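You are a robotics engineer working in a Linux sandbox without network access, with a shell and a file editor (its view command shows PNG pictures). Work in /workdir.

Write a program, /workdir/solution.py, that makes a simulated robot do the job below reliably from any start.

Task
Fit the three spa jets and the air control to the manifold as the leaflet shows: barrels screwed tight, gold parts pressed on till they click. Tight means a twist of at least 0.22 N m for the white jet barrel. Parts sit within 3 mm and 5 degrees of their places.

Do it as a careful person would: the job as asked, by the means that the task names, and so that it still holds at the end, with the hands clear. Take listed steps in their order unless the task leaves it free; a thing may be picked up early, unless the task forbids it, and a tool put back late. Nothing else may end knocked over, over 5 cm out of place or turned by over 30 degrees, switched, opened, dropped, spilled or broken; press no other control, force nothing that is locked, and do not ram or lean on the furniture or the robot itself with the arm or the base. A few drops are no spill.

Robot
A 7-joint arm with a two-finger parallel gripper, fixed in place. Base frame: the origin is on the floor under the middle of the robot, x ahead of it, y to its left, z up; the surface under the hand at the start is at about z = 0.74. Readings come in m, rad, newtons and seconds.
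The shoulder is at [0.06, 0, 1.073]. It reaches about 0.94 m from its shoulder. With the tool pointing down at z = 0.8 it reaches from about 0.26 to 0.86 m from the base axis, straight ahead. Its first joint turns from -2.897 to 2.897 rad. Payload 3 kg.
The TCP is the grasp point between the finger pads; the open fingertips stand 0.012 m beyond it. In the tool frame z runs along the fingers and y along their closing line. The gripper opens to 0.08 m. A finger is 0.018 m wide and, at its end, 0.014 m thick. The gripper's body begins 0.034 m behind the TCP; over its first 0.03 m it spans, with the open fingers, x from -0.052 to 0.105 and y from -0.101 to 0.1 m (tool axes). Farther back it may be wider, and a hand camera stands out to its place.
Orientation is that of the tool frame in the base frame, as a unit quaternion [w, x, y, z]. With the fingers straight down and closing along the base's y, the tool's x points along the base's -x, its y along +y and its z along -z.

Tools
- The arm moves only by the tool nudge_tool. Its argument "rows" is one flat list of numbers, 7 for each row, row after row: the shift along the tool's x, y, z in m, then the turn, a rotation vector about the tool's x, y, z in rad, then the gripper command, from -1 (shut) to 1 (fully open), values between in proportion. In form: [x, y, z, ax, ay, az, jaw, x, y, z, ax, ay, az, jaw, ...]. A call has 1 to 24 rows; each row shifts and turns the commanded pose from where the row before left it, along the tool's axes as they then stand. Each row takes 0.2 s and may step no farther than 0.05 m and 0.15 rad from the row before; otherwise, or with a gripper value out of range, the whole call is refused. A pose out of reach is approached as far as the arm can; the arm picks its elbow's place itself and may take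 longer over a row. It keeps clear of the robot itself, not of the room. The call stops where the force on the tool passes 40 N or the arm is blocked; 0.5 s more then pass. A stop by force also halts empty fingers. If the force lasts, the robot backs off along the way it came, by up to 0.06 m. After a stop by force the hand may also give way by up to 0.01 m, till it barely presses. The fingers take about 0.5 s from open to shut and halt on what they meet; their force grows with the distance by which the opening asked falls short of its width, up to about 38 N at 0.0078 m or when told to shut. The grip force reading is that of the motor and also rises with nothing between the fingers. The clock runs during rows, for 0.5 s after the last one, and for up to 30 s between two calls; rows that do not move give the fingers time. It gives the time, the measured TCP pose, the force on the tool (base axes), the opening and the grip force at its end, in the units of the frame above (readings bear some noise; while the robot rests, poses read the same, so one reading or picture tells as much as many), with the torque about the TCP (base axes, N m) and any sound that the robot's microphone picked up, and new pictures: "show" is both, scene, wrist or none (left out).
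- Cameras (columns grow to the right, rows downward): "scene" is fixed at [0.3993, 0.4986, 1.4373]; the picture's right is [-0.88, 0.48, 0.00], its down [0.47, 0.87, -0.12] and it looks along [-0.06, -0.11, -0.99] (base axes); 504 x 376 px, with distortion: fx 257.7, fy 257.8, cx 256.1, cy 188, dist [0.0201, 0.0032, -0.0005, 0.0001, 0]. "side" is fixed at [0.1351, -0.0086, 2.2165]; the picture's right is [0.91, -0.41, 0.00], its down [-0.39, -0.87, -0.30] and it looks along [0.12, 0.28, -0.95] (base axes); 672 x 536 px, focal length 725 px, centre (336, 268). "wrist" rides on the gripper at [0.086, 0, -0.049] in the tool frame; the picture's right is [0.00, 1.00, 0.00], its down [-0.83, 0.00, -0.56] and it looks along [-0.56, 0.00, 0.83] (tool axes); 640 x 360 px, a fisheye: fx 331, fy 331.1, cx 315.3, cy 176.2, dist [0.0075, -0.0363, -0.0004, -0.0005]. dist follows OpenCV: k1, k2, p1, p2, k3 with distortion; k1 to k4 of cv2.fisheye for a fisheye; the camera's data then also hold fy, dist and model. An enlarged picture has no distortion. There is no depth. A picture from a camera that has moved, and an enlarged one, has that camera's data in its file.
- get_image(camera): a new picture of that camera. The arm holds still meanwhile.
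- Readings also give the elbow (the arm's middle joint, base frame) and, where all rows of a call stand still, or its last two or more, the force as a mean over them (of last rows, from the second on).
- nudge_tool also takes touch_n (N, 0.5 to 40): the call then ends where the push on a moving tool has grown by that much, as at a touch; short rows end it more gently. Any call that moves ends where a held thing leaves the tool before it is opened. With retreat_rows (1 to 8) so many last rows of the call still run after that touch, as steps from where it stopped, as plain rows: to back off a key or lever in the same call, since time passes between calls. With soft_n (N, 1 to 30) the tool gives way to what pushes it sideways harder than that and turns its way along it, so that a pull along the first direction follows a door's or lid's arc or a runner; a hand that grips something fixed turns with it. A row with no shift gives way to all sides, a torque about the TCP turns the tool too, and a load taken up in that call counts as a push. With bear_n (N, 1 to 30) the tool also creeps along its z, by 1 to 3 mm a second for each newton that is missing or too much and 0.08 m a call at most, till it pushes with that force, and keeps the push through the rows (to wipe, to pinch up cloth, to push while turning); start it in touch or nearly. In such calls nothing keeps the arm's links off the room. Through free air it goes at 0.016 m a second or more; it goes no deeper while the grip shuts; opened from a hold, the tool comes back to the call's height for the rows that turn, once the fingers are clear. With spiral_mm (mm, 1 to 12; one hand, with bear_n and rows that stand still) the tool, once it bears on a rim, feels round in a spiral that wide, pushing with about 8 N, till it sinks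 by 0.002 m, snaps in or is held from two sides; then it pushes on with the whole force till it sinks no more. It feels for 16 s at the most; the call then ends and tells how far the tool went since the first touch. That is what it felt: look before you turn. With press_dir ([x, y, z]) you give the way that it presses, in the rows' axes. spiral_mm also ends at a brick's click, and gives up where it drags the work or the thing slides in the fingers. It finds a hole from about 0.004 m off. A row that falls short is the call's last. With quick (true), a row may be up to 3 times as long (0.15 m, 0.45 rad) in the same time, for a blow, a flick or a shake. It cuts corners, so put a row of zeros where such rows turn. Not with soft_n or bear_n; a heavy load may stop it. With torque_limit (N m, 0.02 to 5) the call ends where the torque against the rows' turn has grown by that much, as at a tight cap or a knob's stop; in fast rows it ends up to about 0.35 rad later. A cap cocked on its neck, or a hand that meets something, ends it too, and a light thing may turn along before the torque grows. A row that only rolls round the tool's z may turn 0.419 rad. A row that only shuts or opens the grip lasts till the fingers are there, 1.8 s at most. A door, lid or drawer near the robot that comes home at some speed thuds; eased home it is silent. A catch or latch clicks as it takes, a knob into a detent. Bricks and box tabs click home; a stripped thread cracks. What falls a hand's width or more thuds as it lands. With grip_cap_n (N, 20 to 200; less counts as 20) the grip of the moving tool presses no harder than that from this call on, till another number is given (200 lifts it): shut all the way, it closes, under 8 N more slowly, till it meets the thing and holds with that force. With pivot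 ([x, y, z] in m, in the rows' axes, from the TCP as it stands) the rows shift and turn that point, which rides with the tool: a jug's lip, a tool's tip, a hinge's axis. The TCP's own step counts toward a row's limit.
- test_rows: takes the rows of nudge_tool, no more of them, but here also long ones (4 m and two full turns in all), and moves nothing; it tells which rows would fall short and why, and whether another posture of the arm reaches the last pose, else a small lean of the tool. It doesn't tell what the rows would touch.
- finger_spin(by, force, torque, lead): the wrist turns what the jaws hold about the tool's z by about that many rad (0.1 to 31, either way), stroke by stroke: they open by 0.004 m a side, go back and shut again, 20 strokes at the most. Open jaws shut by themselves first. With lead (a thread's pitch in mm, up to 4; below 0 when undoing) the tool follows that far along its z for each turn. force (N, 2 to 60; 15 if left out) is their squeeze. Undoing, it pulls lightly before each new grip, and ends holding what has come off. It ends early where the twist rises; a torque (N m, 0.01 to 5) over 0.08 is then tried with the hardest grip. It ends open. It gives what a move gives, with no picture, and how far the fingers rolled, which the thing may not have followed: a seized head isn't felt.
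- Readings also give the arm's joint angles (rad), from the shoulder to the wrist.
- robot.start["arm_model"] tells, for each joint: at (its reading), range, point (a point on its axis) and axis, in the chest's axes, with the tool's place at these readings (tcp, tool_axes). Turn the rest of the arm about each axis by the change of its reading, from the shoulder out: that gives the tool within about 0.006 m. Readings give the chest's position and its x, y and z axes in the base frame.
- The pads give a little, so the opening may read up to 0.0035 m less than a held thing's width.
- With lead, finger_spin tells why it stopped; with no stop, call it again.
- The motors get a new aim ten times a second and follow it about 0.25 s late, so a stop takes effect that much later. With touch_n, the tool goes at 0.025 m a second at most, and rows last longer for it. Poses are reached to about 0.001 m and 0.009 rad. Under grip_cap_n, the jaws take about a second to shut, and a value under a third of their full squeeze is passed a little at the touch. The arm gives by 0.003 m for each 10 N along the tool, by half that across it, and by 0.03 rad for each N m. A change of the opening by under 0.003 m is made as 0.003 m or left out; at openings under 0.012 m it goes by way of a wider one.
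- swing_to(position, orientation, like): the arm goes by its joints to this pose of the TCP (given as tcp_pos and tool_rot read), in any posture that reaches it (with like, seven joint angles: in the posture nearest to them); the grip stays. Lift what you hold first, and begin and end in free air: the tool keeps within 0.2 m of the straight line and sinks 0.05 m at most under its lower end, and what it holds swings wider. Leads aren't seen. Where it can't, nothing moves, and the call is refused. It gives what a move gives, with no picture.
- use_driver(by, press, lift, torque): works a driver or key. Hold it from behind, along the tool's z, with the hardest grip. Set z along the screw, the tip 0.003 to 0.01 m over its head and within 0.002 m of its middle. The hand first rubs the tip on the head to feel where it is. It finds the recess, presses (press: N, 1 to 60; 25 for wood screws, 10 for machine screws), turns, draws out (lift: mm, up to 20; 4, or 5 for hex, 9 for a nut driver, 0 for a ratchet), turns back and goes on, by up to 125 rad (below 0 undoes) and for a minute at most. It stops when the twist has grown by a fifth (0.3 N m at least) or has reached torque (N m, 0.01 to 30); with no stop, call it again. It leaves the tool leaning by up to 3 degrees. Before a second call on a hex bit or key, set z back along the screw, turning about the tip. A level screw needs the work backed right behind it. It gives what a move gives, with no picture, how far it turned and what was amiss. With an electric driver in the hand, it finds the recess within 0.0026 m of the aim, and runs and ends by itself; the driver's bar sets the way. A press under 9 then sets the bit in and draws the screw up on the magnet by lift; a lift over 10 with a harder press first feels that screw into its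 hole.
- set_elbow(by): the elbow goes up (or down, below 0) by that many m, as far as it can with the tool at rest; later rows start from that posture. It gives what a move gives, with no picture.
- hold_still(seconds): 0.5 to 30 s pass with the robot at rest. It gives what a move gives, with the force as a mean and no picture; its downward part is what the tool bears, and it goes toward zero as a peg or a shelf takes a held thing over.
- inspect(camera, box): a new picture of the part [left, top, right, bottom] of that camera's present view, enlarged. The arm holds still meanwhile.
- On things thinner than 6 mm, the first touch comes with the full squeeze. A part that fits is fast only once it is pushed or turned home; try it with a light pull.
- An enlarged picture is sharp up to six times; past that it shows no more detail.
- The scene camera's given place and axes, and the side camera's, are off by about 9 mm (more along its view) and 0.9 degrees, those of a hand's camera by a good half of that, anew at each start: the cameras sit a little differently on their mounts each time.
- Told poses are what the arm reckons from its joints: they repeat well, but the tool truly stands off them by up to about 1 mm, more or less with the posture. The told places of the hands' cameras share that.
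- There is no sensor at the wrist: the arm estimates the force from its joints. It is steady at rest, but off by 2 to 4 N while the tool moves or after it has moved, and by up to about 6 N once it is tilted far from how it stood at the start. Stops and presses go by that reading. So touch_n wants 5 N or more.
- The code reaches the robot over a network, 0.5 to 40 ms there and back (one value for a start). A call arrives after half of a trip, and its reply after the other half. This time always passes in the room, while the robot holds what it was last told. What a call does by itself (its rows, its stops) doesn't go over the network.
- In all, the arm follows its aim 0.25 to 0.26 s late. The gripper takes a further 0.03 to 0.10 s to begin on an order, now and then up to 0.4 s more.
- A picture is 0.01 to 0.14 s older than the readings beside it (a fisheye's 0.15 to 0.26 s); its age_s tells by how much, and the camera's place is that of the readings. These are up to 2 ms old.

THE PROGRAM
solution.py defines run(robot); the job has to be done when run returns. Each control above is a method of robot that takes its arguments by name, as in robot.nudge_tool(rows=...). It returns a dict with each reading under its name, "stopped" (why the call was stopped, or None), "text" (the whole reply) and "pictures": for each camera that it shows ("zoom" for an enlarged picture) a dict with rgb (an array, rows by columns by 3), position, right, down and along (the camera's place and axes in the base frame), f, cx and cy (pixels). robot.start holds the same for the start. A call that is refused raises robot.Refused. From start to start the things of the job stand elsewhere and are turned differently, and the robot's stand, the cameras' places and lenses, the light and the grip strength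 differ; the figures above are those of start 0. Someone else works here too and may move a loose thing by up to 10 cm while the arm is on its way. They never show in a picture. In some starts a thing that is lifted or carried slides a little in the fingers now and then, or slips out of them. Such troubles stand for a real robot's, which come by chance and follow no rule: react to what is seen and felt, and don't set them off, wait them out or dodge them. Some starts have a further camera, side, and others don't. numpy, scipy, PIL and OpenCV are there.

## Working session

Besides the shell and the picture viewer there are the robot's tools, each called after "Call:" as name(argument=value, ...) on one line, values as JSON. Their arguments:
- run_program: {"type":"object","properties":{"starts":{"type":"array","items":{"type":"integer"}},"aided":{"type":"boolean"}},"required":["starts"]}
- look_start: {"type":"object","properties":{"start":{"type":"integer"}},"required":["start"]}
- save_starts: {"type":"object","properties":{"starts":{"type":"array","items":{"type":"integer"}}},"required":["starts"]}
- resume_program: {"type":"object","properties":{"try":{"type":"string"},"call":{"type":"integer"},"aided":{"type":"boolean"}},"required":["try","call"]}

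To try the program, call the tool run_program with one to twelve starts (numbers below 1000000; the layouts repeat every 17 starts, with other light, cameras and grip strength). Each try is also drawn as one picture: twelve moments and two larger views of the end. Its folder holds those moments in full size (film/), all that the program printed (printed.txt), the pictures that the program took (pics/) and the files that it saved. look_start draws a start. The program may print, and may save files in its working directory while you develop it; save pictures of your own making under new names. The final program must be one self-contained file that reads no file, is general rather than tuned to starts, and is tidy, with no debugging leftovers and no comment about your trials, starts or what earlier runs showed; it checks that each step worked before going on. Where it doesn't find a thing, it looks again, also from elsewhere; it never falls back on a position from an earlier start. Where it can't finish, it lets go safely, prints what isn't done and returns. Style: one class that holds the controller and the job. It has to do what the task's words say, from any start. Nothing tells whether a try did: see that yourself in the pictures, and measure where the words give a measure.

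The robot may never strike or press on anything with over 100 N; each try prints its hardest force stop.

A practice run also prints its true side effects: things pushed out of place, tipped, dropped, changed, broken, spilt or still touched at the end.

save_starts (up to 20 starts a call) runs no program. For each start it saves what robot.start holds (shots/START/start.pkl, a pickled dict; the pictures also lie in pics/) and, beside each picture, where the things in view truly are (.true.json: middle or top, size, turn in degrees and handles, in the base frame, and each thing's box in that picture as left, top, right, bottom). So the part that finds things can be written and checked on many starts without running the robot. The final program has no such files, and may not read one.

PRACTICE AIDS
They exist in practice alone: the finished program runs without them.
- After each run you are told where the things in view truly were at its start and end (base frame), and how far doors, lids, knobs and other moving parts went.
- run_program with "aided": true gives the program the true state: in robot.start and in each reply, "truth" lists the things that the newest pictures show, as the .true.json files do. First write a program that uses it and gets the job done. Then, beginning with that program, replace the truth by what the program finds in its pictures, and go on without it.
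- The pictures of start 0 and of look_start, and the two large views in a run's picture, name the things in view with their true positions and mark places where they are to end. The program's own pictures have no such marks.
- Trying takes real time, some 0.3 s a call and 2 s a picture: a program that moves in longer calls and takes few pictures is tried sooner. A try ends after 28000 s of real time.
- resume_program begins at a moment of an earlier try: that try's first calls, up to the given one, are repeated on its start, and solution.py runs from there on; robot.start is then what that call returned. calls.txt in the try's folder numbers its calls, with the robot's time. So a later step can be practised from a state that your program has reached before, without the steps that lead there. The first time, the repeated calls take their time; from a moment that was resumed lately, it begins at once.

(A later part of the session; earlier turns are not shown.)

```bash
cd /workdir; sed -n 520,1110p dev/sol.py
```

```text
    def project(self, picture, points, mount=None):
        eye, axes = self.camera(picture, mount)
        rays = (points - eye) @ axes
        return picture.centre + picture.f * rays[..., :2] / np.maximum(rays[..., 2:], 1e-3)

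    def scale(self, picture, point):
        """Pixels per metre at this point."""
        eye, axes = self.camera(picture)
        return picture.f / ((point - eye) @ axes[:, 2])

    def in_view(self, picture, points, border=2):
        """Which points lie in the picture and clear of the fingers."""
        pixels = self.project(picture, points)
        inside = ((pixels > border) & (pixels < np.array(picture.rgb.shape[1::-1]) - border)).all(-1)
        return inside & ((picture.tcp is None) | (pixels[..., 1] < picture.centre[1] + VIEW_LIMIT * picture.f))

    @staticmethod
    def sample(image, pixels):
        pixels = pixels.astype(np.float32)
        return cv2.remap(image, pixels[..., 0], pixels[..., 1], cv2.INTER_LINEAR,
                         borderMode=cv2.BORDER_REPLICATE)

    @staticmethod
    def develop(shot, tcp=None):
        """A picture with its camera, its hues and its edge strengths by direction."""
        rgb = shot["rgb"].astype(np.float32)
        soft = cv2.GaussianBlur(np.sqrt(rgb + 8), (0, 0), 1.0)
        grain = max(0.06, 2 * np.median(np.linalg.norm(np.gradient(soft, axis=1), axis=2)))
        dy, dx = np.gradient(cv2.resize(soft, None, fx=0.5, fy=0.5, interpolation=cv2.INTER_AREA), axis=(0, 1))
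        full = np.sqrt((dx ** 2 + dy ** 2).sum(2)) + 1e-6
        ridges = [np.minimum(full / (4 * grain), 1)
                  * (np.linalg.norm(dx * np.cos(a) + dy * np.sin(a), axis=2) / full) ** 8
                  for a in np.arange(8) * np.pi / 8]
        red, green, blue = np.log(soft ** 2).transpose(2, 0, 1)
        axes = Rotation.from_matrix(np.array([shot["right"], shot["down"], shot["along"]]).T)
        return Record(rgb=rgb, soft=soft, grain=grain, ridges=np.array(ridges, np.float32),
                      hues=np.dstack([red - green, blue - green, green]), tcp=tcp,
                      eye=np.array(shot["position"]), axes=axes.as_matrix(), f=shot["f"],
                      centre=np.array([shot["cx"], shot["cy"]]))

    def shoot(self, point=None, half_size=None):
        """An enlarged wrist picture of what lies round a point, or of the whole view."""
        pixel, half = self.lens.centre - [0, 33], 240
        if point is not None:
            ray = self.unit((point - self.pose[:3]) @ self.rot @ self.lens.axes - self.mount[:3])
            pixel = self.lens.centre + self.lens.f * np.arccos(ray[2]) * self.unit(ray[:2])
            distance = np.linalg.norm((point - self.pose[:3]) @ self.rot @ self.lens.axes - self.mount[:3])
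            half = self.lens.f * np.arctan2(half_size, distance)
        pixel = np.clip(pixel, 8, np.array(self.lens.size) - 8)
        half = np.minimum(half, np.minimum(pixel, self.lens.size - pixel))
        reply = self.robot.inspect(camera="wrist", box=[int(v) for v in (*pixel - half, *pixel + half)])
        return self.develop(reply["pictures"]["zoom"], self.pose[:3].copy())

    def view_pose(self, point, yaw, pitch, rise, distance):
        """The pose from which the point shows so far above the camera's axis, at this distance."""
        axes = self.orient(yaw, pitch) @ self.lens.axes
        eye = point - distance * (axes @ [0, -np.sin(rise), np.cos(rise)])
        return np.r_[eye - axes @ self.mount[:3], yaw, pitch]

    def eye(self, pose):
        return pose[:3] + self.orient(*pose[3:]) @ self.lens.axes @ self.mount[:3]

    def screening(self, point, pose, blocks):
        """How much the blocks crowd the camera's sight of a point from this pose: 0 if not, 1 and more if they hide it."""
        blocks = blocks[~self.beneath(point, blocks)]
        line = point + np.linspace(0, 1, 70)[:, None] * (self.eye(pose) - point)
        level = (line[:, 2:] < blocks[:, 6]) & (line[:, 2:] > blocks[:, 7])
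        room = np.where(level, self.gaps(line, blocks), 1).min(initial=0.02)
        return 1 - room / 0.02 + 3 * (room <= 0)

    @staticmethod
    def cheapest(options, penalty):
        """Of options (cost, choice), the choice whose cost and penalty add up to the least."""
        best, least = None, np.inf
        for cost, choice in sorted(options, key=lambda option: option[0]):
            if cost >= least:
                break
            total = cost + penalty(choice)
            if total < least:
                best, least = choice, total
        return best

    def go_look(self, point, yaw, pitch=0.0, distance=0.2, like=UP, unlike=None):
        """Moves to a clear view of the point, with the hand turned and the camera placed about as asked."""
        options = []
        for turn, tilt, rise, more in product(np.arange(-6, 7) * np.pi / 6, (pitch, 0, 0.3, 0.6, -0.3),
                                              (0.38, 0.2, 0.0, -0.12), (0, 0.05)):
            pose = self.view_pose(point, yaw + turn, tilt, rise, distance + more)
            if self.handy(pose):
                sight = self.unit(self.eye(pose) - point)
                cost = np.arccos(sight @ like) + 0.6 * abs(turn) + 1.5 * abs(tilt - pitch) + 2 * more
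                if unlike is None or sight @ unlike < np.cos(0.45):
                    options.append((cost, pose))
        blocks = self.obstacles()

        def penalty(pose):
            roomy = self.clearance(pose, self.opening, blocks) > 0.025
            return 0.8 * self.screening(point, pose, blocks) if roomy else np.inf

        pose = self.cheapest(options, penalty)
        if pose is None:
            raise Setback("there is no view of the place")
        self.travel(pose)

    # ---------------------------------------------------------------- matching shapes to edges

    def outline(self, shape, eye):
        """Points and tangents of the edges that show to an eye given in the part's own frame."""
        r, z = shape.section.T
        dr, dz = (np.roll(shape.section, -1, 0) - shape.section).T
        away, bearing = np.hypot(*eye[:2]) + 1e-6, np.arctan2(eye[1], eye[0])
        turn = np.linspace(0, 2 * np.pi, 90, endpoint=False)
        facing = dz[:, None] * (away * np.cos(turn - bearing) - r[:, None]) > (dr * (eye[2] - z))[:, None]
        before = np.roll(facing, 1, 0)
        i, j = np.nonzero(np.where(shape.crease[:, None], facing | before, facing != before) & (r[:, None] > 0))
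        c, s = np.cos(turn[j]), np.sin(turn[j])
        points, tangents = [np.c_[r[i] * c, r[i] * s, z[i]]], [np.c_[-s, c, 0 * c]]
        for i in np.nonzero(dz > 0.5 * MM)[0]:
            grazing = (r[i] + dr[i] / dz[i] * (eye[2] - z[i])) / away
            if abs(grazing) < 1:
                count = int(np.hypot(dr[i], dz[i]) / MM) + 1
                share = (np.arange(count)[:, None] + 0.5) / count
                for sign in (-1, 1):
                    outward = self.level(bearing + sign * np.arccos(grazing))
                    side = dr[i] * outward + dz[i] * UP
                    points.append(r[i] * outward + z[i] * UP + share * side)
                    tangents.append(np.tile(self.unit(side), (count, 1)))
        points, tangents = np.vstack(points), np.vstack(tangents)
        march = points[:, None] + self.unit(eye - points)[:, None] * np.arange(0.5, 60, 0.6)[:, None] * MM
        shown = ~self.within(shape.solid, march).any(1)
        return points[shown], tangents[shown]

    def edges(self, picture, shape, foot, axis):
        """A part's expected edges: their offsets from its foot, their pixels and their normals."""
        frame = self.frame(axis)
        points, tangents = self.outline(shape, frame @ (self.camera(picture)[0] - foot))
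        points, tangents = points @ frame, tangents @ frame
        pixels = self.project(picture, foot + points)
        along = self.unit(self.project(picture, foot + points + 1e-4 * tangents) - pixels)
        return points, pixels, along[:, ::-1] * [1, -1]

    def snap(self, picture, pixels, normals, reach):
        """The way along each normal to the nearest clear edge, and how much to trust it."""
        steps = np.arange(-reach - 1.5, reach + 1.6, 0.5)
        strip = self.sample(picture.soft, pixels[:, None] + normals[:, None] * steps[:, None])
        slope = np.linalg.norm(strip[:, 2:] - strip[:, :-2], axis=-1)
        left, mid, right, steps = slope[:, :-2], slope[:, 1:-1], slope[:, 2:], steps[2:-2]
        peaks = np.where((mid >= left) & (mid > right), np.sqrt(mid) * np.exp(-(steps / reach) ** 2), 0)
        best = np.arange(len(pixels)), peaks.argmax(1)
        left, mid, right = left[best], mid[best], right[best]
        way = steps[best[1]] + 0.25 * np.clip((left - right) / np.minimum(left - 2 * mid + right, -1e-9), -2, 2)
        usable = (peaks[best] > 0) & (pixels.min(1) > 3) & (pixels.max(1) < len(picture.soft) - 4)
        return way, np.clip(mid / picture.grain - 1, 0, 1) * usable

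    @staticmethod
    def best_shift(picture, pixels, normals, reach):
        """The shift in pixels that lays these edges best onto the picture's, and its score."""
        reach, size = int(reach / 2) + 1, picture.ridges.shape[1]
        ridges = np.pad(picture.ridges, ((0, 0), (2 * reach,) * 2, (2 * reach,) * 2))
        bins = np.round(np.arctan2(normals[:, 1], normals[:, 0]) / np.pi * 8).astype(int) % 8
        total = np.zeros((2 * reach + 1,) * 2, np.float32)
        for (u, v), direction in zip(np.round((pixels - 0.5) / 2).astype(int) + reach, bins):
            if min(u, v) >= 0 and max(u, v) < size + 2 * reach:
                total += ridges[direction, v:v + 2 * reach + 1, u:u + 2 * reach + 1]
        row, column = np.unravel_index(total.argmax(), total.shape)
        return 2.0 * (np.array([column, row]) - reach), total.max() / len(pixels)

    def unhidden(self, picture, points):
        """Which points the manifold and its fitted parts don't hide from the camera."""
        toward = self.unit(self.camera(picture)[0] - points)
        march = points[:, None] + toward[:, None] * np.arange(2, 70, 2.5)[:, None] * MM
        return ~self.in_manifold(march.reshape(-1, 3)).reshape(len(points), -1).any(1)

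    def can_rest(self, thing):
        """Whether a loose part could lie as it seems to: neither sunk into something nor afloat."""
        skin, centre = self.skin(thing.shape, thing.foot, thing.axis), self.middle(thing)
        lowest, plate = skin[:, 2].min(), self.ports[0, 2]
        perched = self.beneath(centre, np.array(self.stack_blocks())).any()
        borne = perched or -0.004 < lowest - self.table < 0.03 or abs(lowest - plate) < 0.005
        return borne and self.in_manifold(skin).mean() < 0.1

    def refine(self, pictures, shape, foot, axis, slack, basis):
        """Moves a part onto the pictures' edges; slack is its play along and about the basis."""
        pivot = foot + axis * shape.height / 2
        spread = np.r_[slack, np.full(2 * len(pictures) - 2, 0.5 * MM)]
        scales = [self.scale(picture, pivot) for picture in pictures]

        def state(x):
            x = x * spread
            drifts = np.r_[0, 0, x[6:]].reshape(-1, 2) * np.array(scales)[:, None]
            return Rotation.from_rotvec(basis @ x[3:6]).as_matrix(), pivot + basis @ x[:3], drifts

        def misses(x):
            turn, centre, drifts = state(x)
            return np.concatenate([
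                ((self.project(picture, centre + points @ turn.T) + drift - goals) * normals).sum(1)
                / max(1.0, 0.3 * MM * scale)
                for picture, scale, drift, (points, goals, normals) in zip(pictures, scales, drifts, links)])

        x = np.zeros(len(spread))
        for reach in (1.4, 0.8, 0.5):
            turn, centre, drifts = state(x)
            now = centre + turn @ (foot - pivot)
            links, trust, shown = [], [], []
            for picture, scale, drift in zip(pictures, scales, drifts):
                points, pixels, normals = self.edges(picture, shape, now, turn @ axis)
                way, weight = self.snap(picture, pixels + drift, normals, max(2.0, reach * MM * scale))
                links.append(((points + now - centre) @ turn, pixels + drift + normals * way[:, None], normals))
                trust.append(weight)
                shown.append(self.unhidden(picture, now + points) if slack == LOOSE else np.ones(len(points)))
            shown = np.concatenate(shown)
            trust = np.concatenate(trust) * shown
            x = least_squares(lambda x: np.r_[x, 0.5 * trust * np.arcsinh(2 * misses(x))], x, max_nfev=6).x
        turn, centre, _ = state(x)
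        thing = Record(shape=shape, foot=centre + turn @ (foot - pivot), axis=turn @ axis,
                       support=np.mean(trust * (np.abs(misses(x)) < 1)) / max(shown.mean(), 0.75))
        thing.support *= slack != LOOSE or self.can_rest(thing)
        return thing

    def match(self, pictures, guesses, search, slack, basis=np.eye(3), keep=1):
        """The best supported part among guesses (shape, foot, axis, normal of its plane of drift)."""
        ranked = []
        for shape, foot, axis, normal in guesses:
            centre = foot + axis * shape.height / 2
            planes, offsets, total = [0.01 * normal], [0.0], 0.0
            for picture in pictures:
                eye, axes = self.camera(picture)
                _, pixels, normals = self.edges(picture, shape, foot, axis)
                shift, score = self.best_shift(picture, pixels, normals, search * self.scale(picture, centre))
                ray = axes @ np.r_[(self.project(picture, centre) + shift - picture.centre) / picture.f, 1]
                across = self.frame(self.unit(ray))[:2]
                planes, offsets, total = planes + list(across), offsets + list(across @ (eye - centre)), total + score
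            moved = np.linalg.lstsq(planes, offsets, rcond=None)[0]
            ranked.append((total - 30 * np.linalg.norm(planes @ moved - offsets), shape, foot + moved, axis))
        ranked.sort(key=lambda entry: -entry[0])
        fits = [self.refine(pictures, *entry[1:], slack, basis) for entry in ranked[:keep]]
        return max(fits, key=lambda fit: fit.support)

    # ---------------------------------------------------------------- finding things

    def ground(self, middle, half, cell, height):
        """A square grid of points at this height, rows along y."""
        ticks = np.arange(-half, half, cell)
        return np.stack(np.broadcast_arrays(middle[0] + ticks[None], middle[1] + ticks[:, None], height), -1)

    def best_place(self, grid, layers, headings, rate):
        """The place and heading that rate best; rate reads the layers by offsets along and ahead."""
        cell, size = grid[0, 1, 0] - grid[0, 0, 0], len(grid)
        pad = int(0.25 / cell)
        layers = [np.pad(layer, pad, mode="edge") for layer in layers]
        best = -np.inf, None, None
        for heading in headings:
            def read(layer, alongs, aheads, heading=heading):
                offsets = [along * self.level(heading) + ahead * self.level(heading + np.pi / 2)
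< truncated lines 255-339 >
...0.012, 13)).ravel()
        ahead, behind = (self.hues_at(picture, alongs, side * np.linspace(0.032, 0.04, 5), PLATE_HEIGHT)[:, 2]
                         for side in (1, -1))
        return behind.std() > 2 * ahead.std()

    def map_table(self, pictures):
        """Finds the table's outline and the foot of the leaflet; tells whether the leaflet showed."""
        grid = self.ground(self.manifold_point(0), 0.76, 4 * MM, self.table)
        bare = np.zeros(grid.shape[:2], np.float32)
        seen = np.zeros(grid.shape[:2], bool)
        for picture in pictures:
            hues = self.sample(cv2.GaussianBlur(picture.hues, (0, 0), 1), self.project(picture, grid))
            shown = self.in_view(picture, grid)
            bare[shown & (np.linalg.norm((hues - self.table_hue)[..., :2], axis=-1) < 0.085)] = 1
            seen |= shown
        solid = cv2.morphologyEx(bare.astype(np.uint8), cv2.MORPH_OPEN, np.ones((7, 7), np.uint8))
        _, labels, stats, _ = cv2.connectedComponentsWithStats(solid)
        top = grid[labels == 1 + stats[1:, cv2.CC_STAT_AREA].argmax()]
        self.table_edge = cv2.convexHull(top[:, :2].astype(np.float32))
        front = np.linspace(-0.2, 0.2, 15)

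        def rate(read):
            edge = read(0, front, (0.005, 0.015)).mean(0) + read(1, front, (-0.005, -0.03)).mean(0)
            ends = (read(0, (-LEAFLET_HALF - 0.008, LEAFLET_HALF + 0.008), (-0.008, -0.016)).mean(0)
                    + read(1, (-LEAFLET_HALF + 0.006, LEAFLET_HALF - 0.006), (-0.008, -0.016)).mean(0))
            return edge + 0.5 * ends - 2 + 0.5 * read(2, (-0.2, 0.2), (-0.12,)).min(0)

        inside = np.zeros(grid.shape[:2], np.float32)
        cv2.fillConvexPoly(inside, np.round((self.table_edge - grid[0, 0, :2]) / (4 * MM)).astype(np.int32), 1)
        layers = [cv2.GaussianBlur(layer, (0, 0), 0.8) for layer in (bare, seen * (1 - bare) * inside, inside)]
        rating, foot, heading = self.best_place(grid, layers, self.heading + np.radians(np.arange(-45, 46)), rate)
        if rating > 0.5:
            self.leaflet = foot, heading
        return rating > 0.5

    def inside_table(self, point):
        """How far inside the table's edge the point lies."""
        return cv2.pointPolygonTest(self.table_edge, (float(point[0]), float(point[1])), True)

    def shade(self, grid, eye, blocks, margin):
        """The cells of a level grid that these blocks, grown by the margin, hide from the eye."""
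        mask = np.zeros(grid.shape[:2], np.uint8)
        cell, height = grid[0, 1, 0] - grid[0, 0, 0], grid[0, 0, 2]
        for x, y, heading, length, width, rounding, top, bottom in blocks:
            corners = []
            for angle in (np.arange(12) + 0.5) * np.pi / 6:
                c, s = np.cos(angle), np.sin(angle)
                along, ahead = np.sign(c) * length + c * (rounding + margin), np.sign(s) * width + s * (rounding + margin)
                corner = [x, y, 0] + along * self.level(heading) + ahead * self.level(heading + np.pi / 2)
                for z in (bottom, min(top, eye[2] - 0.02)):
                    corners.append((eye + (corner - eye) * (eye[2] - height) / (eye[2] - z) - grid[0, 0])[:2] / cell)
            cv2.fillConvexPoly(mask, cv2.convexHull(np.round(corners).astype(np.int32)), 1)
        return mask > 0

    @staticmethod
    def disc(cells):
        return cv2.getStructuringElement(cv2.MORPH_ELLIPSE, (2 * int(cells) + 1,) * 2)

    def tints(self, hues):
        """Which of these hues are of which colour."""
        red, blue, light = np.moveaxis(hues - self.white_hue, -1, 0)
        return {"blue": (blue > 0.25) & (red < -0.15), "red": (red > 0.55) & (blue > -0.3),
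                "gold": (blue < -0.5) & (red < -0.45 * blue), "black": light < -0.9}

    def dark_loops(self, light, cell):
        """The middles of black bands as long as a gasket is wide, however it is tilted."""
        band = (cv2.morphologyEx(light, cv2.MORPH_BLACKHAT, self.disc(0.008 / cell)) > 0.25) & (light < -0.82)
        band = cv2.morphologyEx(band.astype(np.uint8), cv2.MORPH_OPEN, self.disc(1))
        middles = np.zeros_like(band)
        for contour in cv2.findContours(band, cv2.RETR_EXTERNAL, cv2.CHAIN_APPROX_NONE)[0]:
            middle, sides, _ = cv2.minAreaRect(contour)
            if 0.034 < max(sides) * cell < 0.066 and min(sides) * cell > 0.012:
                cv2.circle(middles, np.round(middle).astype(int), 5, 1, -1)
        return middles > 0

    def blobs(self, picture):
        """Patches of the parts' colours, seen from above, and the cells that were seen well."""
        eye, cell, plate = self.camera(picture)[0], 1.5 * MM, self.ports[0, 2]
        drop = eye[2] - self.table - 0.02
        grid = self.ground(eye, 1.1 * drop, cell, self.table + 0.02)
        blur = max(0.5, 0.4 * cell * picture.f / drop)
        hues = self.sample(cv2.GaussianBlur(picture.hues, (0, 0), blur), self.project(picture, grid))
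        red, blue, light = (hues - self.white_hue).transpose(2, 0, 1)

        def grown(mask, by):
            return cv2.dilate(mask.astype(np.uint8), self.disc(by / cell)) > 0

        on_table = np.zeros(grid.shape[:2], np.uint8)
        edge = eye[:2] + (self.table_edge - eye[:2]) * drop / (drop + 0.02)
        cv2.fillConvexPoly(on_table, np.round((edge - grid[0, 0, :2]) / cell).astype(np.int32), 1)
        shown = self.in_view(picture, grid)
        usable = (shown & (on_table > 0) & ~self.shade(grid, eye, self.leaflet_blocks(), 0.008)
                  & ~self.shade(grid, eye, self.stack_blocks(), 0.005))
        manifold = self.shade(grid, eye, self.manifold_blocks(), 0.005)
        clean = (*self.manifold_point(0, -0.006)[:2], self.heading, PLATE_HALF[0] - 0.008, 0.032, 0, plate, plate)
        on_plate = self.shade(grid, eye, [clean], 0)
        masks = self.tints(hues)
        brown = (red > 0.12) & (blue < -0.12) & ~masks["red"] & ~grown(masks["gold"], 0.004)
        turn = np.arange(16) * np.pi / 8
        ring = [np.sort([np.roll(light, np.round(radius / cell * np.array([np.sin(a), np.cos(a)])).astype(int), (0, 1))
                         for a in turn], 0) for radius in (0.009, 0.019, 0.028)]
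        darkness = np.minimum(ring[0][8], ring[2][8]) - ring[1][12]
        masks["black"] = grown((darkness > 0.3) & (ring[1][12] < -0.9), 0.006)
        if "gasket" in self.upset:
            masks["black"] |= self.dark_loops(light + np.maximum(np.maximum(red, blue), 0), cell)
        taken = grown(masks["blue"] | masks["red"] | masks["gold"] | brown, 0.007) | grown(masks["black"], 0.024)
        contrast = cv2.morphologyEx(light, cv2.MORPH_GRADIENT, self.disc(2))
        foreign = np.linalg.norm((hues - self.table_hue)[..., :2], axis=-1) > 0.075
        floor = (on_plate & bool(self.upset) | ~manifold) & ~grown(on_table == 0, 0.008)
        masks["pale"] = foreign & (contrast > 0.3) & ~taken & floor
        masks["brown"] = brown
        whole = ~grown(~shown, 0.003)
        steep = np.linalg.norm(grid[..., :2] - eye[:2], axis=-1) < 0.9 * drop
        found = []
        for colour, mask in masks.items():
            mask = cv2.morphologyEx((mask & usable).astype(np.uint8), cv2.MORPH_CLOSE, self.disc(4))
            for contour in cv2.findContours(mask, cv2.RETR_EXTERNAL, cv2.CHAIN_APPROX_NONE)[0]:
                (u, v), sides, angle = cv2.minAreaRect(contour)
                place = int(round(v)), int(round(u))
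                if (cv2.contourArea(contour) * cell ** 2 > 50e-6 and steep[place]
                        and whole[contour[:, 0, 1], contour[:, 0, 0]].all()):
                    found.append(Record(colour=colour, point=grid[place], length=max(sides) * cell,
                                        breadth=min(sides) * cell, on_plate=on_plate[place],
                                        heading=np.radians(angle + 90 * (sides[0] < sides[1]))))
        clear = ~grown(~(usable & (on_plate | ~manifold)), 0.02) & ~grown(~shown, 0.045) & steep
        return found, grid, clear

    def find_again(self, thing, picture):
        """A known part as it shows in a new picture, near its place and in the same attitude."""
        return self.match([picture], [(thing.shape, thing.foot, thing.axis, UP)], 0.006, UPRIGHT)

    def note_things(self, picture):
        """Brings the list of loose parts, and the gasket strip's place, up to date with a picture."""
        blobs, grid, clear = self.blobs(picture)
        eye, found = self.camera(picture)[0], []
        for blob in blobs:
            if blob.colour == "brown" and 0.2 < blob.length < 0.25 and blob.breadth < 0.085:
                self.strip = eye + (blob.point - eye) * (eye[2] - self.table - STRIP_HEIGHT) / (eye[2] - blob.point[2]), blob.heading
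        for blob in blobs:
            shapes = [self.shapes[kind] for kind in PARTS if PARTS[kind][0] == blob.colour]
            if not shapes or blob.length > 0.12:
                continue
            floor = self.ports[0, 2] if blob.on_plate else self.table
            if blob.colour == "black" and self.strip is not None:
                floor += PEG_HEIGHT * (np.linalg.norm((self.pegs() - blob.point)[:, :2], axis=1).min() < 0.025)
            guesses = []
            for shape in shapes:
                centre = eye + (blob.point - eye) * (eye[2] - floor - shape.height / 2) / (eye[2] - blob.point[2])
                guesses.append((shape, centre - UP * shape.height / 2, UP, UP))
            thing = self.match([picture], guesses, 0.018, UPRIGHT, keep=2)
            thing.sure = thing.support > SURE
            if not thing.sure:
                thing.shape, thing.foot = min(guesses, key=lambda guess: abs(2.1 * guess[0].radius - blob.length))[:2]
            if thing.sure or all(np.linalg.norm(self.middle(thing) - place) > 0.02 for place in self.phantoms):
                found.append(thing)
        kept = []
        for thing in self.things:
            centre = self.middle(thing)
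            spot = eye + (centre - eye) * (eye[2] - grid[0, 0, 2]) / (eye[2] - centre[2])
            column, row = np.round((spot - grid[0, 0])[:2] / (1.5 * MM)).astype(int)
            twins = [new for new in found if np.linalg.norm((self.middle(new) - centre)[:2]) < 0.022]
            in_sight = min(row, column) >= 0 and max(row, column) < len(grid) and clear[row, column]
            if any(new.sure for new in twins):
                continue
            if thing.sure and (not in_sight or self.find_again(thing, picture).support > SURE):
                found = [new for new in found if all(new is not twin for twin in twins)]
                kept.append(thing)
            elif not twins and not in_sight:
                kept.append(thing)
        for thing in sorted(found, key=lambda new: -new.support):
            if all(np.linalg.norm((self.middle(thing) - self.middle(other))[:2])
                   > max(0.022, other.sure * (other.shape.radius + 0.007)) for other in kept):
                kept.append(thing)
        self.things = kept

    # ---------------------------------------------------------------- the survey

    def overview(self, point, yaw):
        """A wide picture from high over a point of the table."""
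        pose = self.within_reach(self.view_pose(np.r_[point[:2], self.table], yaw, 0.36, 0.237, 0.43))
        self.travel(pose)
        return self.shoot()

    def find_manifold(self):
        """Looks where the fixed cameras suggest, then all round; gives a picture of the manifold."""
        places = []
        for name, shot in self.robot.start["pictures"].items():
            if name != "wrist" and self.spot_manifold(self.develop(shot)) > 0.15:
                places.append((self.manifold_point(0.04), self.heading))
        for azimuth in (0.6, 0.0, -0.6, 1.2, -1.2, 0.3, -0.3, 0.9, -0.9):
            places.append((SHOULDER + 0.52 * self.level(azimuth), azimuth + np.pi / 2))
        for point, yaw in places:
            picture = self.overview(point, yaw)
            rating = self.spot_manifold(picture)
            if rating > 0.15 and np.linalg.norm((self.manifold_point(0.04) - point)[:2]) > 0.05:
                picture = self.overview(self.manifold_point(0.04), self.heading)
                rating = self.spot_manifold(picture)
            if rating > 0.5:
                return picture
        raise Unfinished("the manifold wasn't found")

    def measure_ports(self, overview):
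        """Calibrates the camera on the ports; each port ends placed as seen in the fitting posture."""
        views = [(along, 0, 0, 0.25, 0.15) for along in (np.arange(4) - 1.5) * PORT_PITCH]
        views += [(0.041, 0, -0.45, 0, 0.2), (0.041, -3.0, 0, 0.25, 0.15), (-0.041, -3.0, 0.55, 0.05, 0.19)]
        pictures = []
        for along, turn, pitch, rise, distance in views:
            point = self.manifold_point(along, 0, PLATE_HEIGHT + 0.013)
            for share in (1, 0.7, 0.4, 0):
                pose = self.view_pose(point, self.heading + turn, share * pitch, rise, distance)
                if len(pictures) < 4 or self.handy(pose) and self.clearance(pose, self.opening, self.obstacles()) > 0.03:
                    self.travel(pose)
                    pictures.append(self.shoot(point, 0.48 * distance))
                    break
        if not self.calibrate([overview] + pictures):
            raise Setback("the ports didn't show clearly")
        for port, picture in zip(self.ports, pictures):
            port[:2] = self.refine([picture], self.shapes["port"], port, UP, UPRIGHT, np.eye(3)).foot[:2]
        return pictures[:4]

    def survey(self):
        self.set_opening(0.0)
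        for _ in range(3):
            try:
                pictures = [self.find_manifold()]
                pictures += [self.overview(self.manifold_point(along), self.heading) for along in (0.38, -0.3)]
                self.learn_hues(pictures[0])
                self.map_table(pictures)
                close_ups = self.measure_ports(pictures[0])
                break
            except (Setback, self.robot.Refused) as setback:
                print(f"Looking for the manifold again: {setback}.")
        else:
            raise Unfinished("the manifold's ports couldn't be measured")
        self.learn_hues(pictures[0])
        self.map_table(pictures)
        if self.labels_behind(close_ups[1]):
            self.ports = self.ports[::-1]
        for picture in pictures:
            self.note_things(picture)

    # ---------------------------------------------------------------- looking for parts

    def missing(self):
        return [step for step in STEPS if step not in self.fitted]

    def candidates(self, kind):
        colour = self.shapes[kind].colour
        return [thing for thing in self.things
                if thing.shape.kind == kind or not thing.sure and thing.shape.colour == colour]

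    def all_seen(self, kind):
        return len(self.candidates(kind)) >= sum(wanted == kind for wanted, _ in self.missing())
```

```bash
cd /workdir; sed -n 1110,1440p dev/sol.py
```

```text
        return len(self.candidates(kind)) >= sum(wanted == kind for wanted, _ in self.missing())

    def is_fitted(self, thing):
        """Whether what was seen is one of the parts already in place."""
        rise = (thing.shape.seat + thing.shape.height / 2) * UP
        return any(np.linalg.norm(self.ports[port] + rise - self.middle(thing)) < 0.008
                   for kind, port in self.fitted if kind == thing.shape.kind)

    def forget(self, thing):
        self.things = [other for other in self.things if other is not thing]

    def plan_looks(self, kind):
        """The looks of a search, the nearest first; only a part that fell is likely to be under or on the manifold."""
        wide = [(self.look_over, self.manifold_point(along, ahead))
                for along, ahead in product((0.04, -0.22, 0.3, -0.48, 0.56), (0, 0.14, -0.12))]
        close = [(self.look_under, self.manifold_point(along, ahead))
                 for along, ahead in product((-0.1, 0, 0.1), (0.04, -0.04))]
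        close += [(partial(self.look_on_stack, kind), place) for place in self.ports]
        return [look for looks in ([wide + close] if kind in self.upset else [wide, close])
                for look in sorted(looks, key=lambda look: np.linalg.norm((look[1] - self.focus)[:2]))]

    def search(self, kind):
        """Goes on looking till no such part is missed; where none at all shows, it starts over once."""
        for _ in range(2):
            if self.looks is None:
                self.looks = self.plan_looks(kind)
            while self.looks and not self.all_seen(kind):
                look, place = self.looks.pop(0)
                with suppress(Setback):
                    look(place)
            if self.candidates(kind):
                return
            self.looks, self.phantoms = None, []
            self.upset.add(kind)
        raise Unfinished(f"no {kind} was found")

    def look_over(self, place):
        self.note_things(self.overview(place, self.heading))

    def look_under(self, place):
        """Looks at a place beside the pipe, in under the plate's edge."""
        ahead = self.level(self.heading + np.pi / 2)
        outward = ahead * np.sign((place - self.manifold_point(0)) @ ahead)
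        self.go_look(place, self.heading, like=np.cos(0.55) * UP + np.sin(0.55) * outward)
        self.note_things(self.shoot())

    def look_on_stack(self, kind, place):
        """Looks for a loose part perched on the port at this place."""
        shape, port = self.shapes[kind], np.linalg.norm(self.ports - place, axis=1).argmin()
        centre = place + UP * (self.stack_top(port) + shape.height / 4)
        self.go_look(centre, self.heading)
        thing = self.study(centre, [shape])[0]
        if thing.support > SEATED and not self.is_fitted(thing):
            self.things = [other for other in self.things
                           if np.linalg.norm(self.middle(other) - self.middle(thing)) > 0.02] + [thing]

    def find_astray(self, kind, port):
        """Looks for a part that slipped or didn't go home; tells whether it sits right on its port."""
        self.focus, self.astray, self.looks, self.phantoms = self.astray, None, None, []
        self.upset.add(kind)
        if np.linalg.norm((self.ports[port] - self.focus)[:2]) < 0.06 and self.shapes[kind].colour != "gold":
            seen = self.see_on_port(kind, port, -np.pi / 2, 0.07)
            if seen.support > SEATED and self.is_home(seen, port, self.play(kind)):
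                return True
        over_plate = self.gaps(self.focus[None], np.array(self.manifold_blocks()[:1]))[0, 0] <= 0
        self.go_look(np.r_[self.focus[:2], self.table + PLATE_HEIGHT * over_plate], self.heading, distance=0.26)
        self.note_things(self.shoot())
        return False

    def attitudes(self, centre, shapes, leaning):
        """Guesses at how one of these parts lies round a point: at rest on a flat top, or leaning."""
        for shape in shapes:
            tilts = np.arange(1, 11) * (0.15 if shape.kind == "gasket" else 0.29) if leaning else self.rest_tilts(shape)
            for tilt in tilts:
                for heading in np.arange(24 if 0.03 < tilt < 3.11 else 1) * np.pi / 12:
                    axis = np.cos(tilt) * UP + np.sin(tilt) * self.level(heading)
                    yield shape, centre - axis * shape.height / 2, axis, UP

    def study(self, centre, shapes, hints=()):
        """Works out from two views what lies round a point, and how; gives it and the last picture."""
        pictures = [self.shoot(centre, 0.055)]
        self.go_look(centre, self.pose[3], unlike=self.unit(self.eye(self.pose) - centre))
        pictures.append(self.shoot(centre, 0.055))
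        fits = [self.refine(pictures, hint.shape, hint.foot, hint.axis, LOOSE, np.eye(3)) for hint in hints]
        for leaning in (False, True):
            fits.append(self.match(pictures, self.attitudes(centre, shapes, leaning), 0.025, LOOSE, keep=6))
            if fits[-1].support > 0.7:
                break
        thing = max(fits, key=lambda fit: fit.support)
        thing.sure = True
        if thing.shape.kind == "gasket" and thing.axis[2] < 0:
            thing.foot, thing.axis = thing.foot + thing.axis * thing.shape.height, -thing.axis
        if thing.axis[2] > 0.997:
            thing.foot, thing.axis = self.middle(thing) - UP * thing.shape.height / 2, UP
        return thing, pictures[1]

    def examine(self, thing):
        """Looks at a thing from close by; gives it as it stands now, if it is there, and the picture of it."""
        colour, centre = thing.shape.colour, self.middle(thing)
        grasp = self.plan_grasp(thing, self.heading)
        self.go_look(centre, *((self.heading, 0.0) if grasp is None else grasp.pose[3:]))
        picture = self.shoot()
        self.note_things(picture)
        alike = [other for other in self.things
                 if other.shape.colour == colour and np.linalg.norm((self.middle(other) - centre)[:2]) < 0.04]
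        if not alike:
            if thing.sure:
                self.focus, self.looks = centre, None
                self.look_over(centre)
            else:
                self.phantoms.append(centre)
            return None, picture
        found = min(alike, key=lambda other: np.linalg.norm(self.middle(other) - centre))
        if found is thing or not found.sure or found.shape.kind in self.upset:
            kinds = {wanted for wanted, _ in self.missing() if self.shapes[wanted].colour == colour}
            seen, picture = self.study(self.middle(found), [self.shapes[name] for name in sorted(kinds)], [thing])
            self.forget(found)
            if seen.support < STUDIED or self.is_fitted(seen):
                self.phantoms.append(self.middle(found))
                return None, picture
            self.things.append(seen)
            found = seen
        return found, picture

    # ---------------------------------------------------------------- picking up and setting down

    def on_peg(self, thing):
        return (thing.shape.kind == "gasket" and self.strip is not None and thing.axis[2] > 0.96
                and np.linalg.norm((self.pegs() - thing.foot) / [0.03, 0.03, 0.007], axis=1).min() < 1)

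    def pegs(self):
        """Where the gaskets' feet lie on the strip."""
        middle, heading = self.strip
        return np.r_[middle[:2], self.table + PEG_HEIGHT] + np.outer((-1, 0, 1), PEG_PITCH * self.level(heading))

    @staticmethod
    def upright_pitch(axis):
        """The pitch that stands a held part upright, given its axis in the tool's frame."""
        return np.arctan2(axis[0], -axis[2])

    def floor_under(self, thing):
        """The height of the flat top that a thing lies on."""
        flats, centre = np.array(self.manifold_blocks() + self.strip_blocks()[:1]), self.middle(thing)
        under = (self.gaps(centre[None], flats)[0] < thing.shape.radius) & (flats[:, 6] < centre[2])
        return flats[under, 6].max(initial=self.table)

    def grasp_pose(self, thing, floor, yaw, pitch, hold):
        """The pose and the width at which the fingers take a thing: by its wall, squarely or anyhow."""
        shape, (_, across, along) = thing.shape, self.orient(yaw, pitch).T
        if hold == "wall":
            inward = self.unit(across - thing.axis * (across @ thing.axis))
            tip, width = thing.foot - WALL_OFFSET * inward - 0.003 * UP, WALL_WIDTH
        elif hold == "anyhow":
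            skin = self.skin(shape, thing.foot, thing.axis)
            reach = skin @ across
            contacts = np.array([skin[np.abs(reach - end) < MM].mean(0) for end in (reach.min(), reach.max())])
            tip, width = contacts.mean(0) + along * (np.ptp(contacts @ along) / 2 + 0.004), np.ptp(reach)
        elif thing.axis[2] > 0.9:
            lean = np.linalg.norm(np.cross(along, thing.axis))
            tip, width = thing.foot + thing.axis * (shape.grip - 0.012 + 0.009 * lean), shape.width
        else:
            depth = 0.008 if thing.axis[2] > -0.1 else 0.0045
            tip, width = thing.foot + thing.axis * shape.waist + depth * along, 2 * shape.radius
        return self.over(floor, np.r_[tip - 0.012 * along, yaw, pitch]), width

    def grasp_ways(self, thing, near):
        """The ways (yaw, pitch, hold) to take a thing: the proper ones, and those that only get it out of a corner."""
        round_about, slanted = near + np.arange(-36, 37) * np.pi / 18, np.arange(-0.58, 1.0, 0.08)
        yaws, pitches = round_about, slanted
        if thing.axis[2] > 0.995:
            pitches = (0, 0.12, -0.12, 0.25, -0.25, 0.38, -0.38, 0.5, -0.5, 0.62, 0.74, 0.86)
        elif thing.axis[2] > -0.995:
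            yaws = np.arctan2(thing.axis[1], thing.axis[0]) + np.arange(-2, 3) * np.pi
        proper = list(product(yaws, pitches, ["square"]))
        if thing.shape.kind == "gasket" and not self.on_peg(thing) and thing.axis[2] > 0.6:
            proper += product(round_about, [0.0], ["wall"])
        return proper, product(round_about, slanted[1::2], ["anyhow"])

    def grasp_options(self, thing, near, ways):
        """The grasps in these ways that the arm reaches, each with its cost."""
        top, floor = thing.foot[2] + self.underside(thing.shape, -thing.axis), self.floor_under(thing)
        on_peg = self.on_peg(thing)
        for yaw, pitch, hold in ways:
            pose, width = self.grasp_pose(thing, floor, yaw, pitch, hold)
            rot = self.orient(yaw, pitch)
            back = max((top + 0.03 - pose[2]) / np.cos(pitch), 0.02 + 0.04 * abs(np.sin(pitch)))
            above = pose - np.r_[back * rot[:, 2], 0, 0]
            if self.reachable(pose) and self.reachable(above):
                cost = 0.15 * abs(yaw - near) + 2 * abs(pitch)
                if hold == "anyhow":
                    cost += abs(np.sin(2 * np.arccos(np.clip(thing.axis @ rot[:, 1], -1, 1))))
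                elif hold == "wall":
                    cost -= 3 + 4 * (thing.axis @ rot[:, 1] - np.hypot(*thing.axis[:2]))
                else:
                    needed = self.upright_pitch(thing.axis @ rot)
                    cost += 2.5 * min(abs(needed), 0.6) + 6 * abs(needed - np.clip(needed, *SETTING_PITCH))
                if on_peg:
                    cost += abs(np.cos(yaw - self.strip[1]))
                if not self.handy(pose):
                    cost += 1 + 4 * abs(np.sin(yaw - self.azimuth(pose)) * pitch)
                for play in (0.016, 0.008):
                    opening = min(width + play, 0.021 if hold == "wall" else 0.08)
                    yield cost + 0.3 * (play < 0.01), Record(pose=pose, above=above, width=width, hold=hold, opening=opening)

    def plan_grasp(self, thing, near, without=(), room=0.0025):
        """The best grasp with this much room round the hand, its yaw near the given one if nothing speaks against it."""
        blocks = self.obstacles(without=[thing, *without])
        blocks[self.beneath(self.middle(thing), blocks), 6] -= 0.003
        columns = np.c_[blocks[:, :7], np.zeros(len(blocks))]

        def penalty(grasp):
            least = np.inf
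            for pose, near_by in zip(np.linspace(grasp.pose, grasp.above, 4), (blocks, blocks, blocks, columns)):
                least = min(least, self.clearance(pose, grasp.opening, near_by))
                if least < room:
                    return np.inf
            return 100 * max(0.010 - least, 0) + 0.4 * self.screening(self.middle(thing), grasp.above, blocks)

        proper, makeshift = (self.grasp_options(thing, near, ways) for ways in self.grasp_ways(thing, near))
        return self.cheapest(proper, penalty) or self.cheapest(makeshift, penalty)

    def troubles(self, place, within):
        """How often a part was tried near this place in this step."""
        return sum(np.linalg.norm((snag - place)[:2]) < within for snag in self.snags)

    def pick(self, kind, port):
        """Takes a part of this kind so that it can be held upright over the port."""
        def reluctance(thing):
            return (np.linalg.norm((self.middle(thing) - self.focus)[:2]) + 0.5 * (thing.shape.kind != kind)
                    + 0.3 * max(self.troubles(self.middle(thing), 0.02) - 1, 0))

        for _ in range(10):
            if len(self.snags) > 2 * ATTEMPTS:
                raise Unfinished(f"no {kind} could be taken")
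            self.search(kind)
            thing, picture = self.examine(min(self.candidates(kind), key=reluctance))
            if thing is None or thing.shape.kind != kind:
                continue
            self.snags.append(self.middle(thing))
            grasp = self.plan_grasp(thing, self.pose[3])
            if grasp is None and self.make_room(thing):
                continue
            self.fetch(thing, picture, grasp or self.plan_grasp(thing, self.pose[3], room=-0.002))
            if self.fitting_yaw(port) is not None:
                return
            self.set_down()
        raise Setback(f"no {kind} could be taken upright")

    def make_room(self, thing):
        """Stands a part that keeps the hand from this one farther off; tells whether there was such a part."""
        others = [other for other in self.things if other is not thing]
        grasp = self.plan_grasp(thing, self.heading, others) or self.plan_grasp(thing, self.heading, others, -0.002)
        for other in others if grasp else ():
            if min(self.clearance(pose, grasp.opening, np.array([self.block(other)]))
                   for pose in np.linspace(grasp.pose, grasp.above, 4)) < 0.0025:
                other, picture = self.examine(other)
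                if other is not None:
                    self.fetch(other, picture, self.plan_grasp(other, self.pose[3]))
                    self.set_down(shunned=self.middle(thing))
                self.focus = self.middle(thing)
                return True
        return False

    def fetch(self, thing, picture, grasp):
        """Goes to just above a thing, makes sure of its place and takes it."""
        if grasp is None:
            raise Setback(f"the fingers have no room round the {thing.shape.kind}")
        self.opening = grasp.opening
        self.travel(grasp.above)
        close = self.shoot(self.middle(thing), 0.045)
        seen = self.find_again(thing, close)
        if seen.support > 0.35 and np.linalg.norm(seen.foot - thing.foot) < 0.004:
            thing.foot = self.refine([close, picture], thing.shape, seen.foot, thing.axis, STANDING, np.eye(3)).foot
        elif self.screening(self.middle(thing), self.pose, self.obstacles(without=[thing])) < 1:
            raise Setback(f"the {thing.shape.kind} is no longer where it was")
        self.take(thing, grasp)

    def take(self, thing, grasp):
        """Goes down on a thing from just above it, shuts the fingers and frees it from where it lies."""
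        shape, by_wall, anyhow = thing.shape, grasp.hold == "wall", grasp.hold == "anyhow"
        pose = self.grasp_pose(thing, self.floor_under(thing), *grasp.pose[3:], grasp.hold)[0]
        above = grasp.above + pose - grasp.pose
        self.move(above, pose, touch_n=12)
        short = np.linalg.norm(self.pose[:3] - pose[:3])
        if not (short < 0.014 if anyhow else short < 0.002 and self.move(pose, speed=0.02)):
            self.move(above, speed=0.05)
            self.bumps.append(pose)
            raise Setback(f"the fingers met something on their way to the {shape.kind}")
        squashed = shape.kind == "gasket" and grasp.width > GASKET_SQUASHED
        makeshift = anyhow or by_wall and thing.axis[2] < 0.995
        self.set_opening(SQUASH_GRIP if squashed else WALL_GRIP if by_wall and thing.axis[2] > 0.95 else 0)
        least = (GASKET_SQUASHED if squashed else grasp.width) - 0.005
        if not (self.gripping() and (makeshift or least < self.width < grasp.width + 0.0015)):
            self.set_opening(grasp.opening)
            self.move(above, speed=0.05)
            self.upset.add(shape.kind)
            raise Setback(f"the fingers missed the {shape.kind}")
        self.forget(thing)
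        centred = [1, anyhow, 1]
        self.held = Record(shape=shape, axis=self.unit(thing.axis @ self.rot * centred),
                           foot=(thing.foot - self.pose[:3]) @ self.rot * centred + [0, WALL_OFFSET * by_wall, 0],
                           width=max(grasp.width, self.width), by_wall=by_wall, awry=squashed or makeshift)
        if self.on_peg(thing):
            self.peel(thing, pose)
        elif self.middle(thing)[2] < self.ports[0, 2]:
            self.ease_out()
        elif not self.move(self.raised(self.pose, 0.012), speed=0.02, touch_n=14) and self.pose[2] < pose[2] + 0.006:
            self.move(pose, speed=0.02)
            self.release()
            self.phantoms.append(self.middle(thing))
            raise Setback(f"what looked like a loose {shape.kind} is fast")

    def ease_out(self):
        """Draws the held part sideways, if the plate's edge overhangs it."""
        shape, centre = self.held.shape, self.pose[:3] + self.rot @ self.middle(self.held)
        sides = np.array([self.level(self.heading), self.level(self.heading + np.pi / 2)])
        place = sides @ (centre - self.manifold_point(0))
        lean = np.linalg.norm((self.rot @ self.held.axis)[:2])
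        lack = np.add(PLATE_HALF, shape.radius + lean * shape.height / 2 + 0.005) - np.abs(place)
        if lack.min() > 0:
            side, lifted = lack.argmin(), self.raised(self.pose, 0.004)
            self.move(lifted, lifted + np.r_[np.copysign(lack[side], place[side]) * sides[side], 0, 0], touch_n=12)

    def peel(self, thing, pose):
        """Lifts a gasket with one side first, as it squashes in the grip and would pinch its peg."""
        middle, heading = self.strip
        inward = self.level(heading) * np.sign((middle - thing.foot) @ self.level(heading))
        up, tip = UP @ self.rot, 0.145 * np.cross(UP, inward) @ self.rot
        for steps in ([(4, 1), (6, 0), (6, 0), (0, -1)], [(0, 1), (2, 1), (4, 0), (0, -1), (0, -1)]):
            self.send([[*up * lift * MM, *tip * turn, self.jaw()] for lift, turn in steps] + self.still(3))
            self.aim = self.pose[:3], self.rot
```

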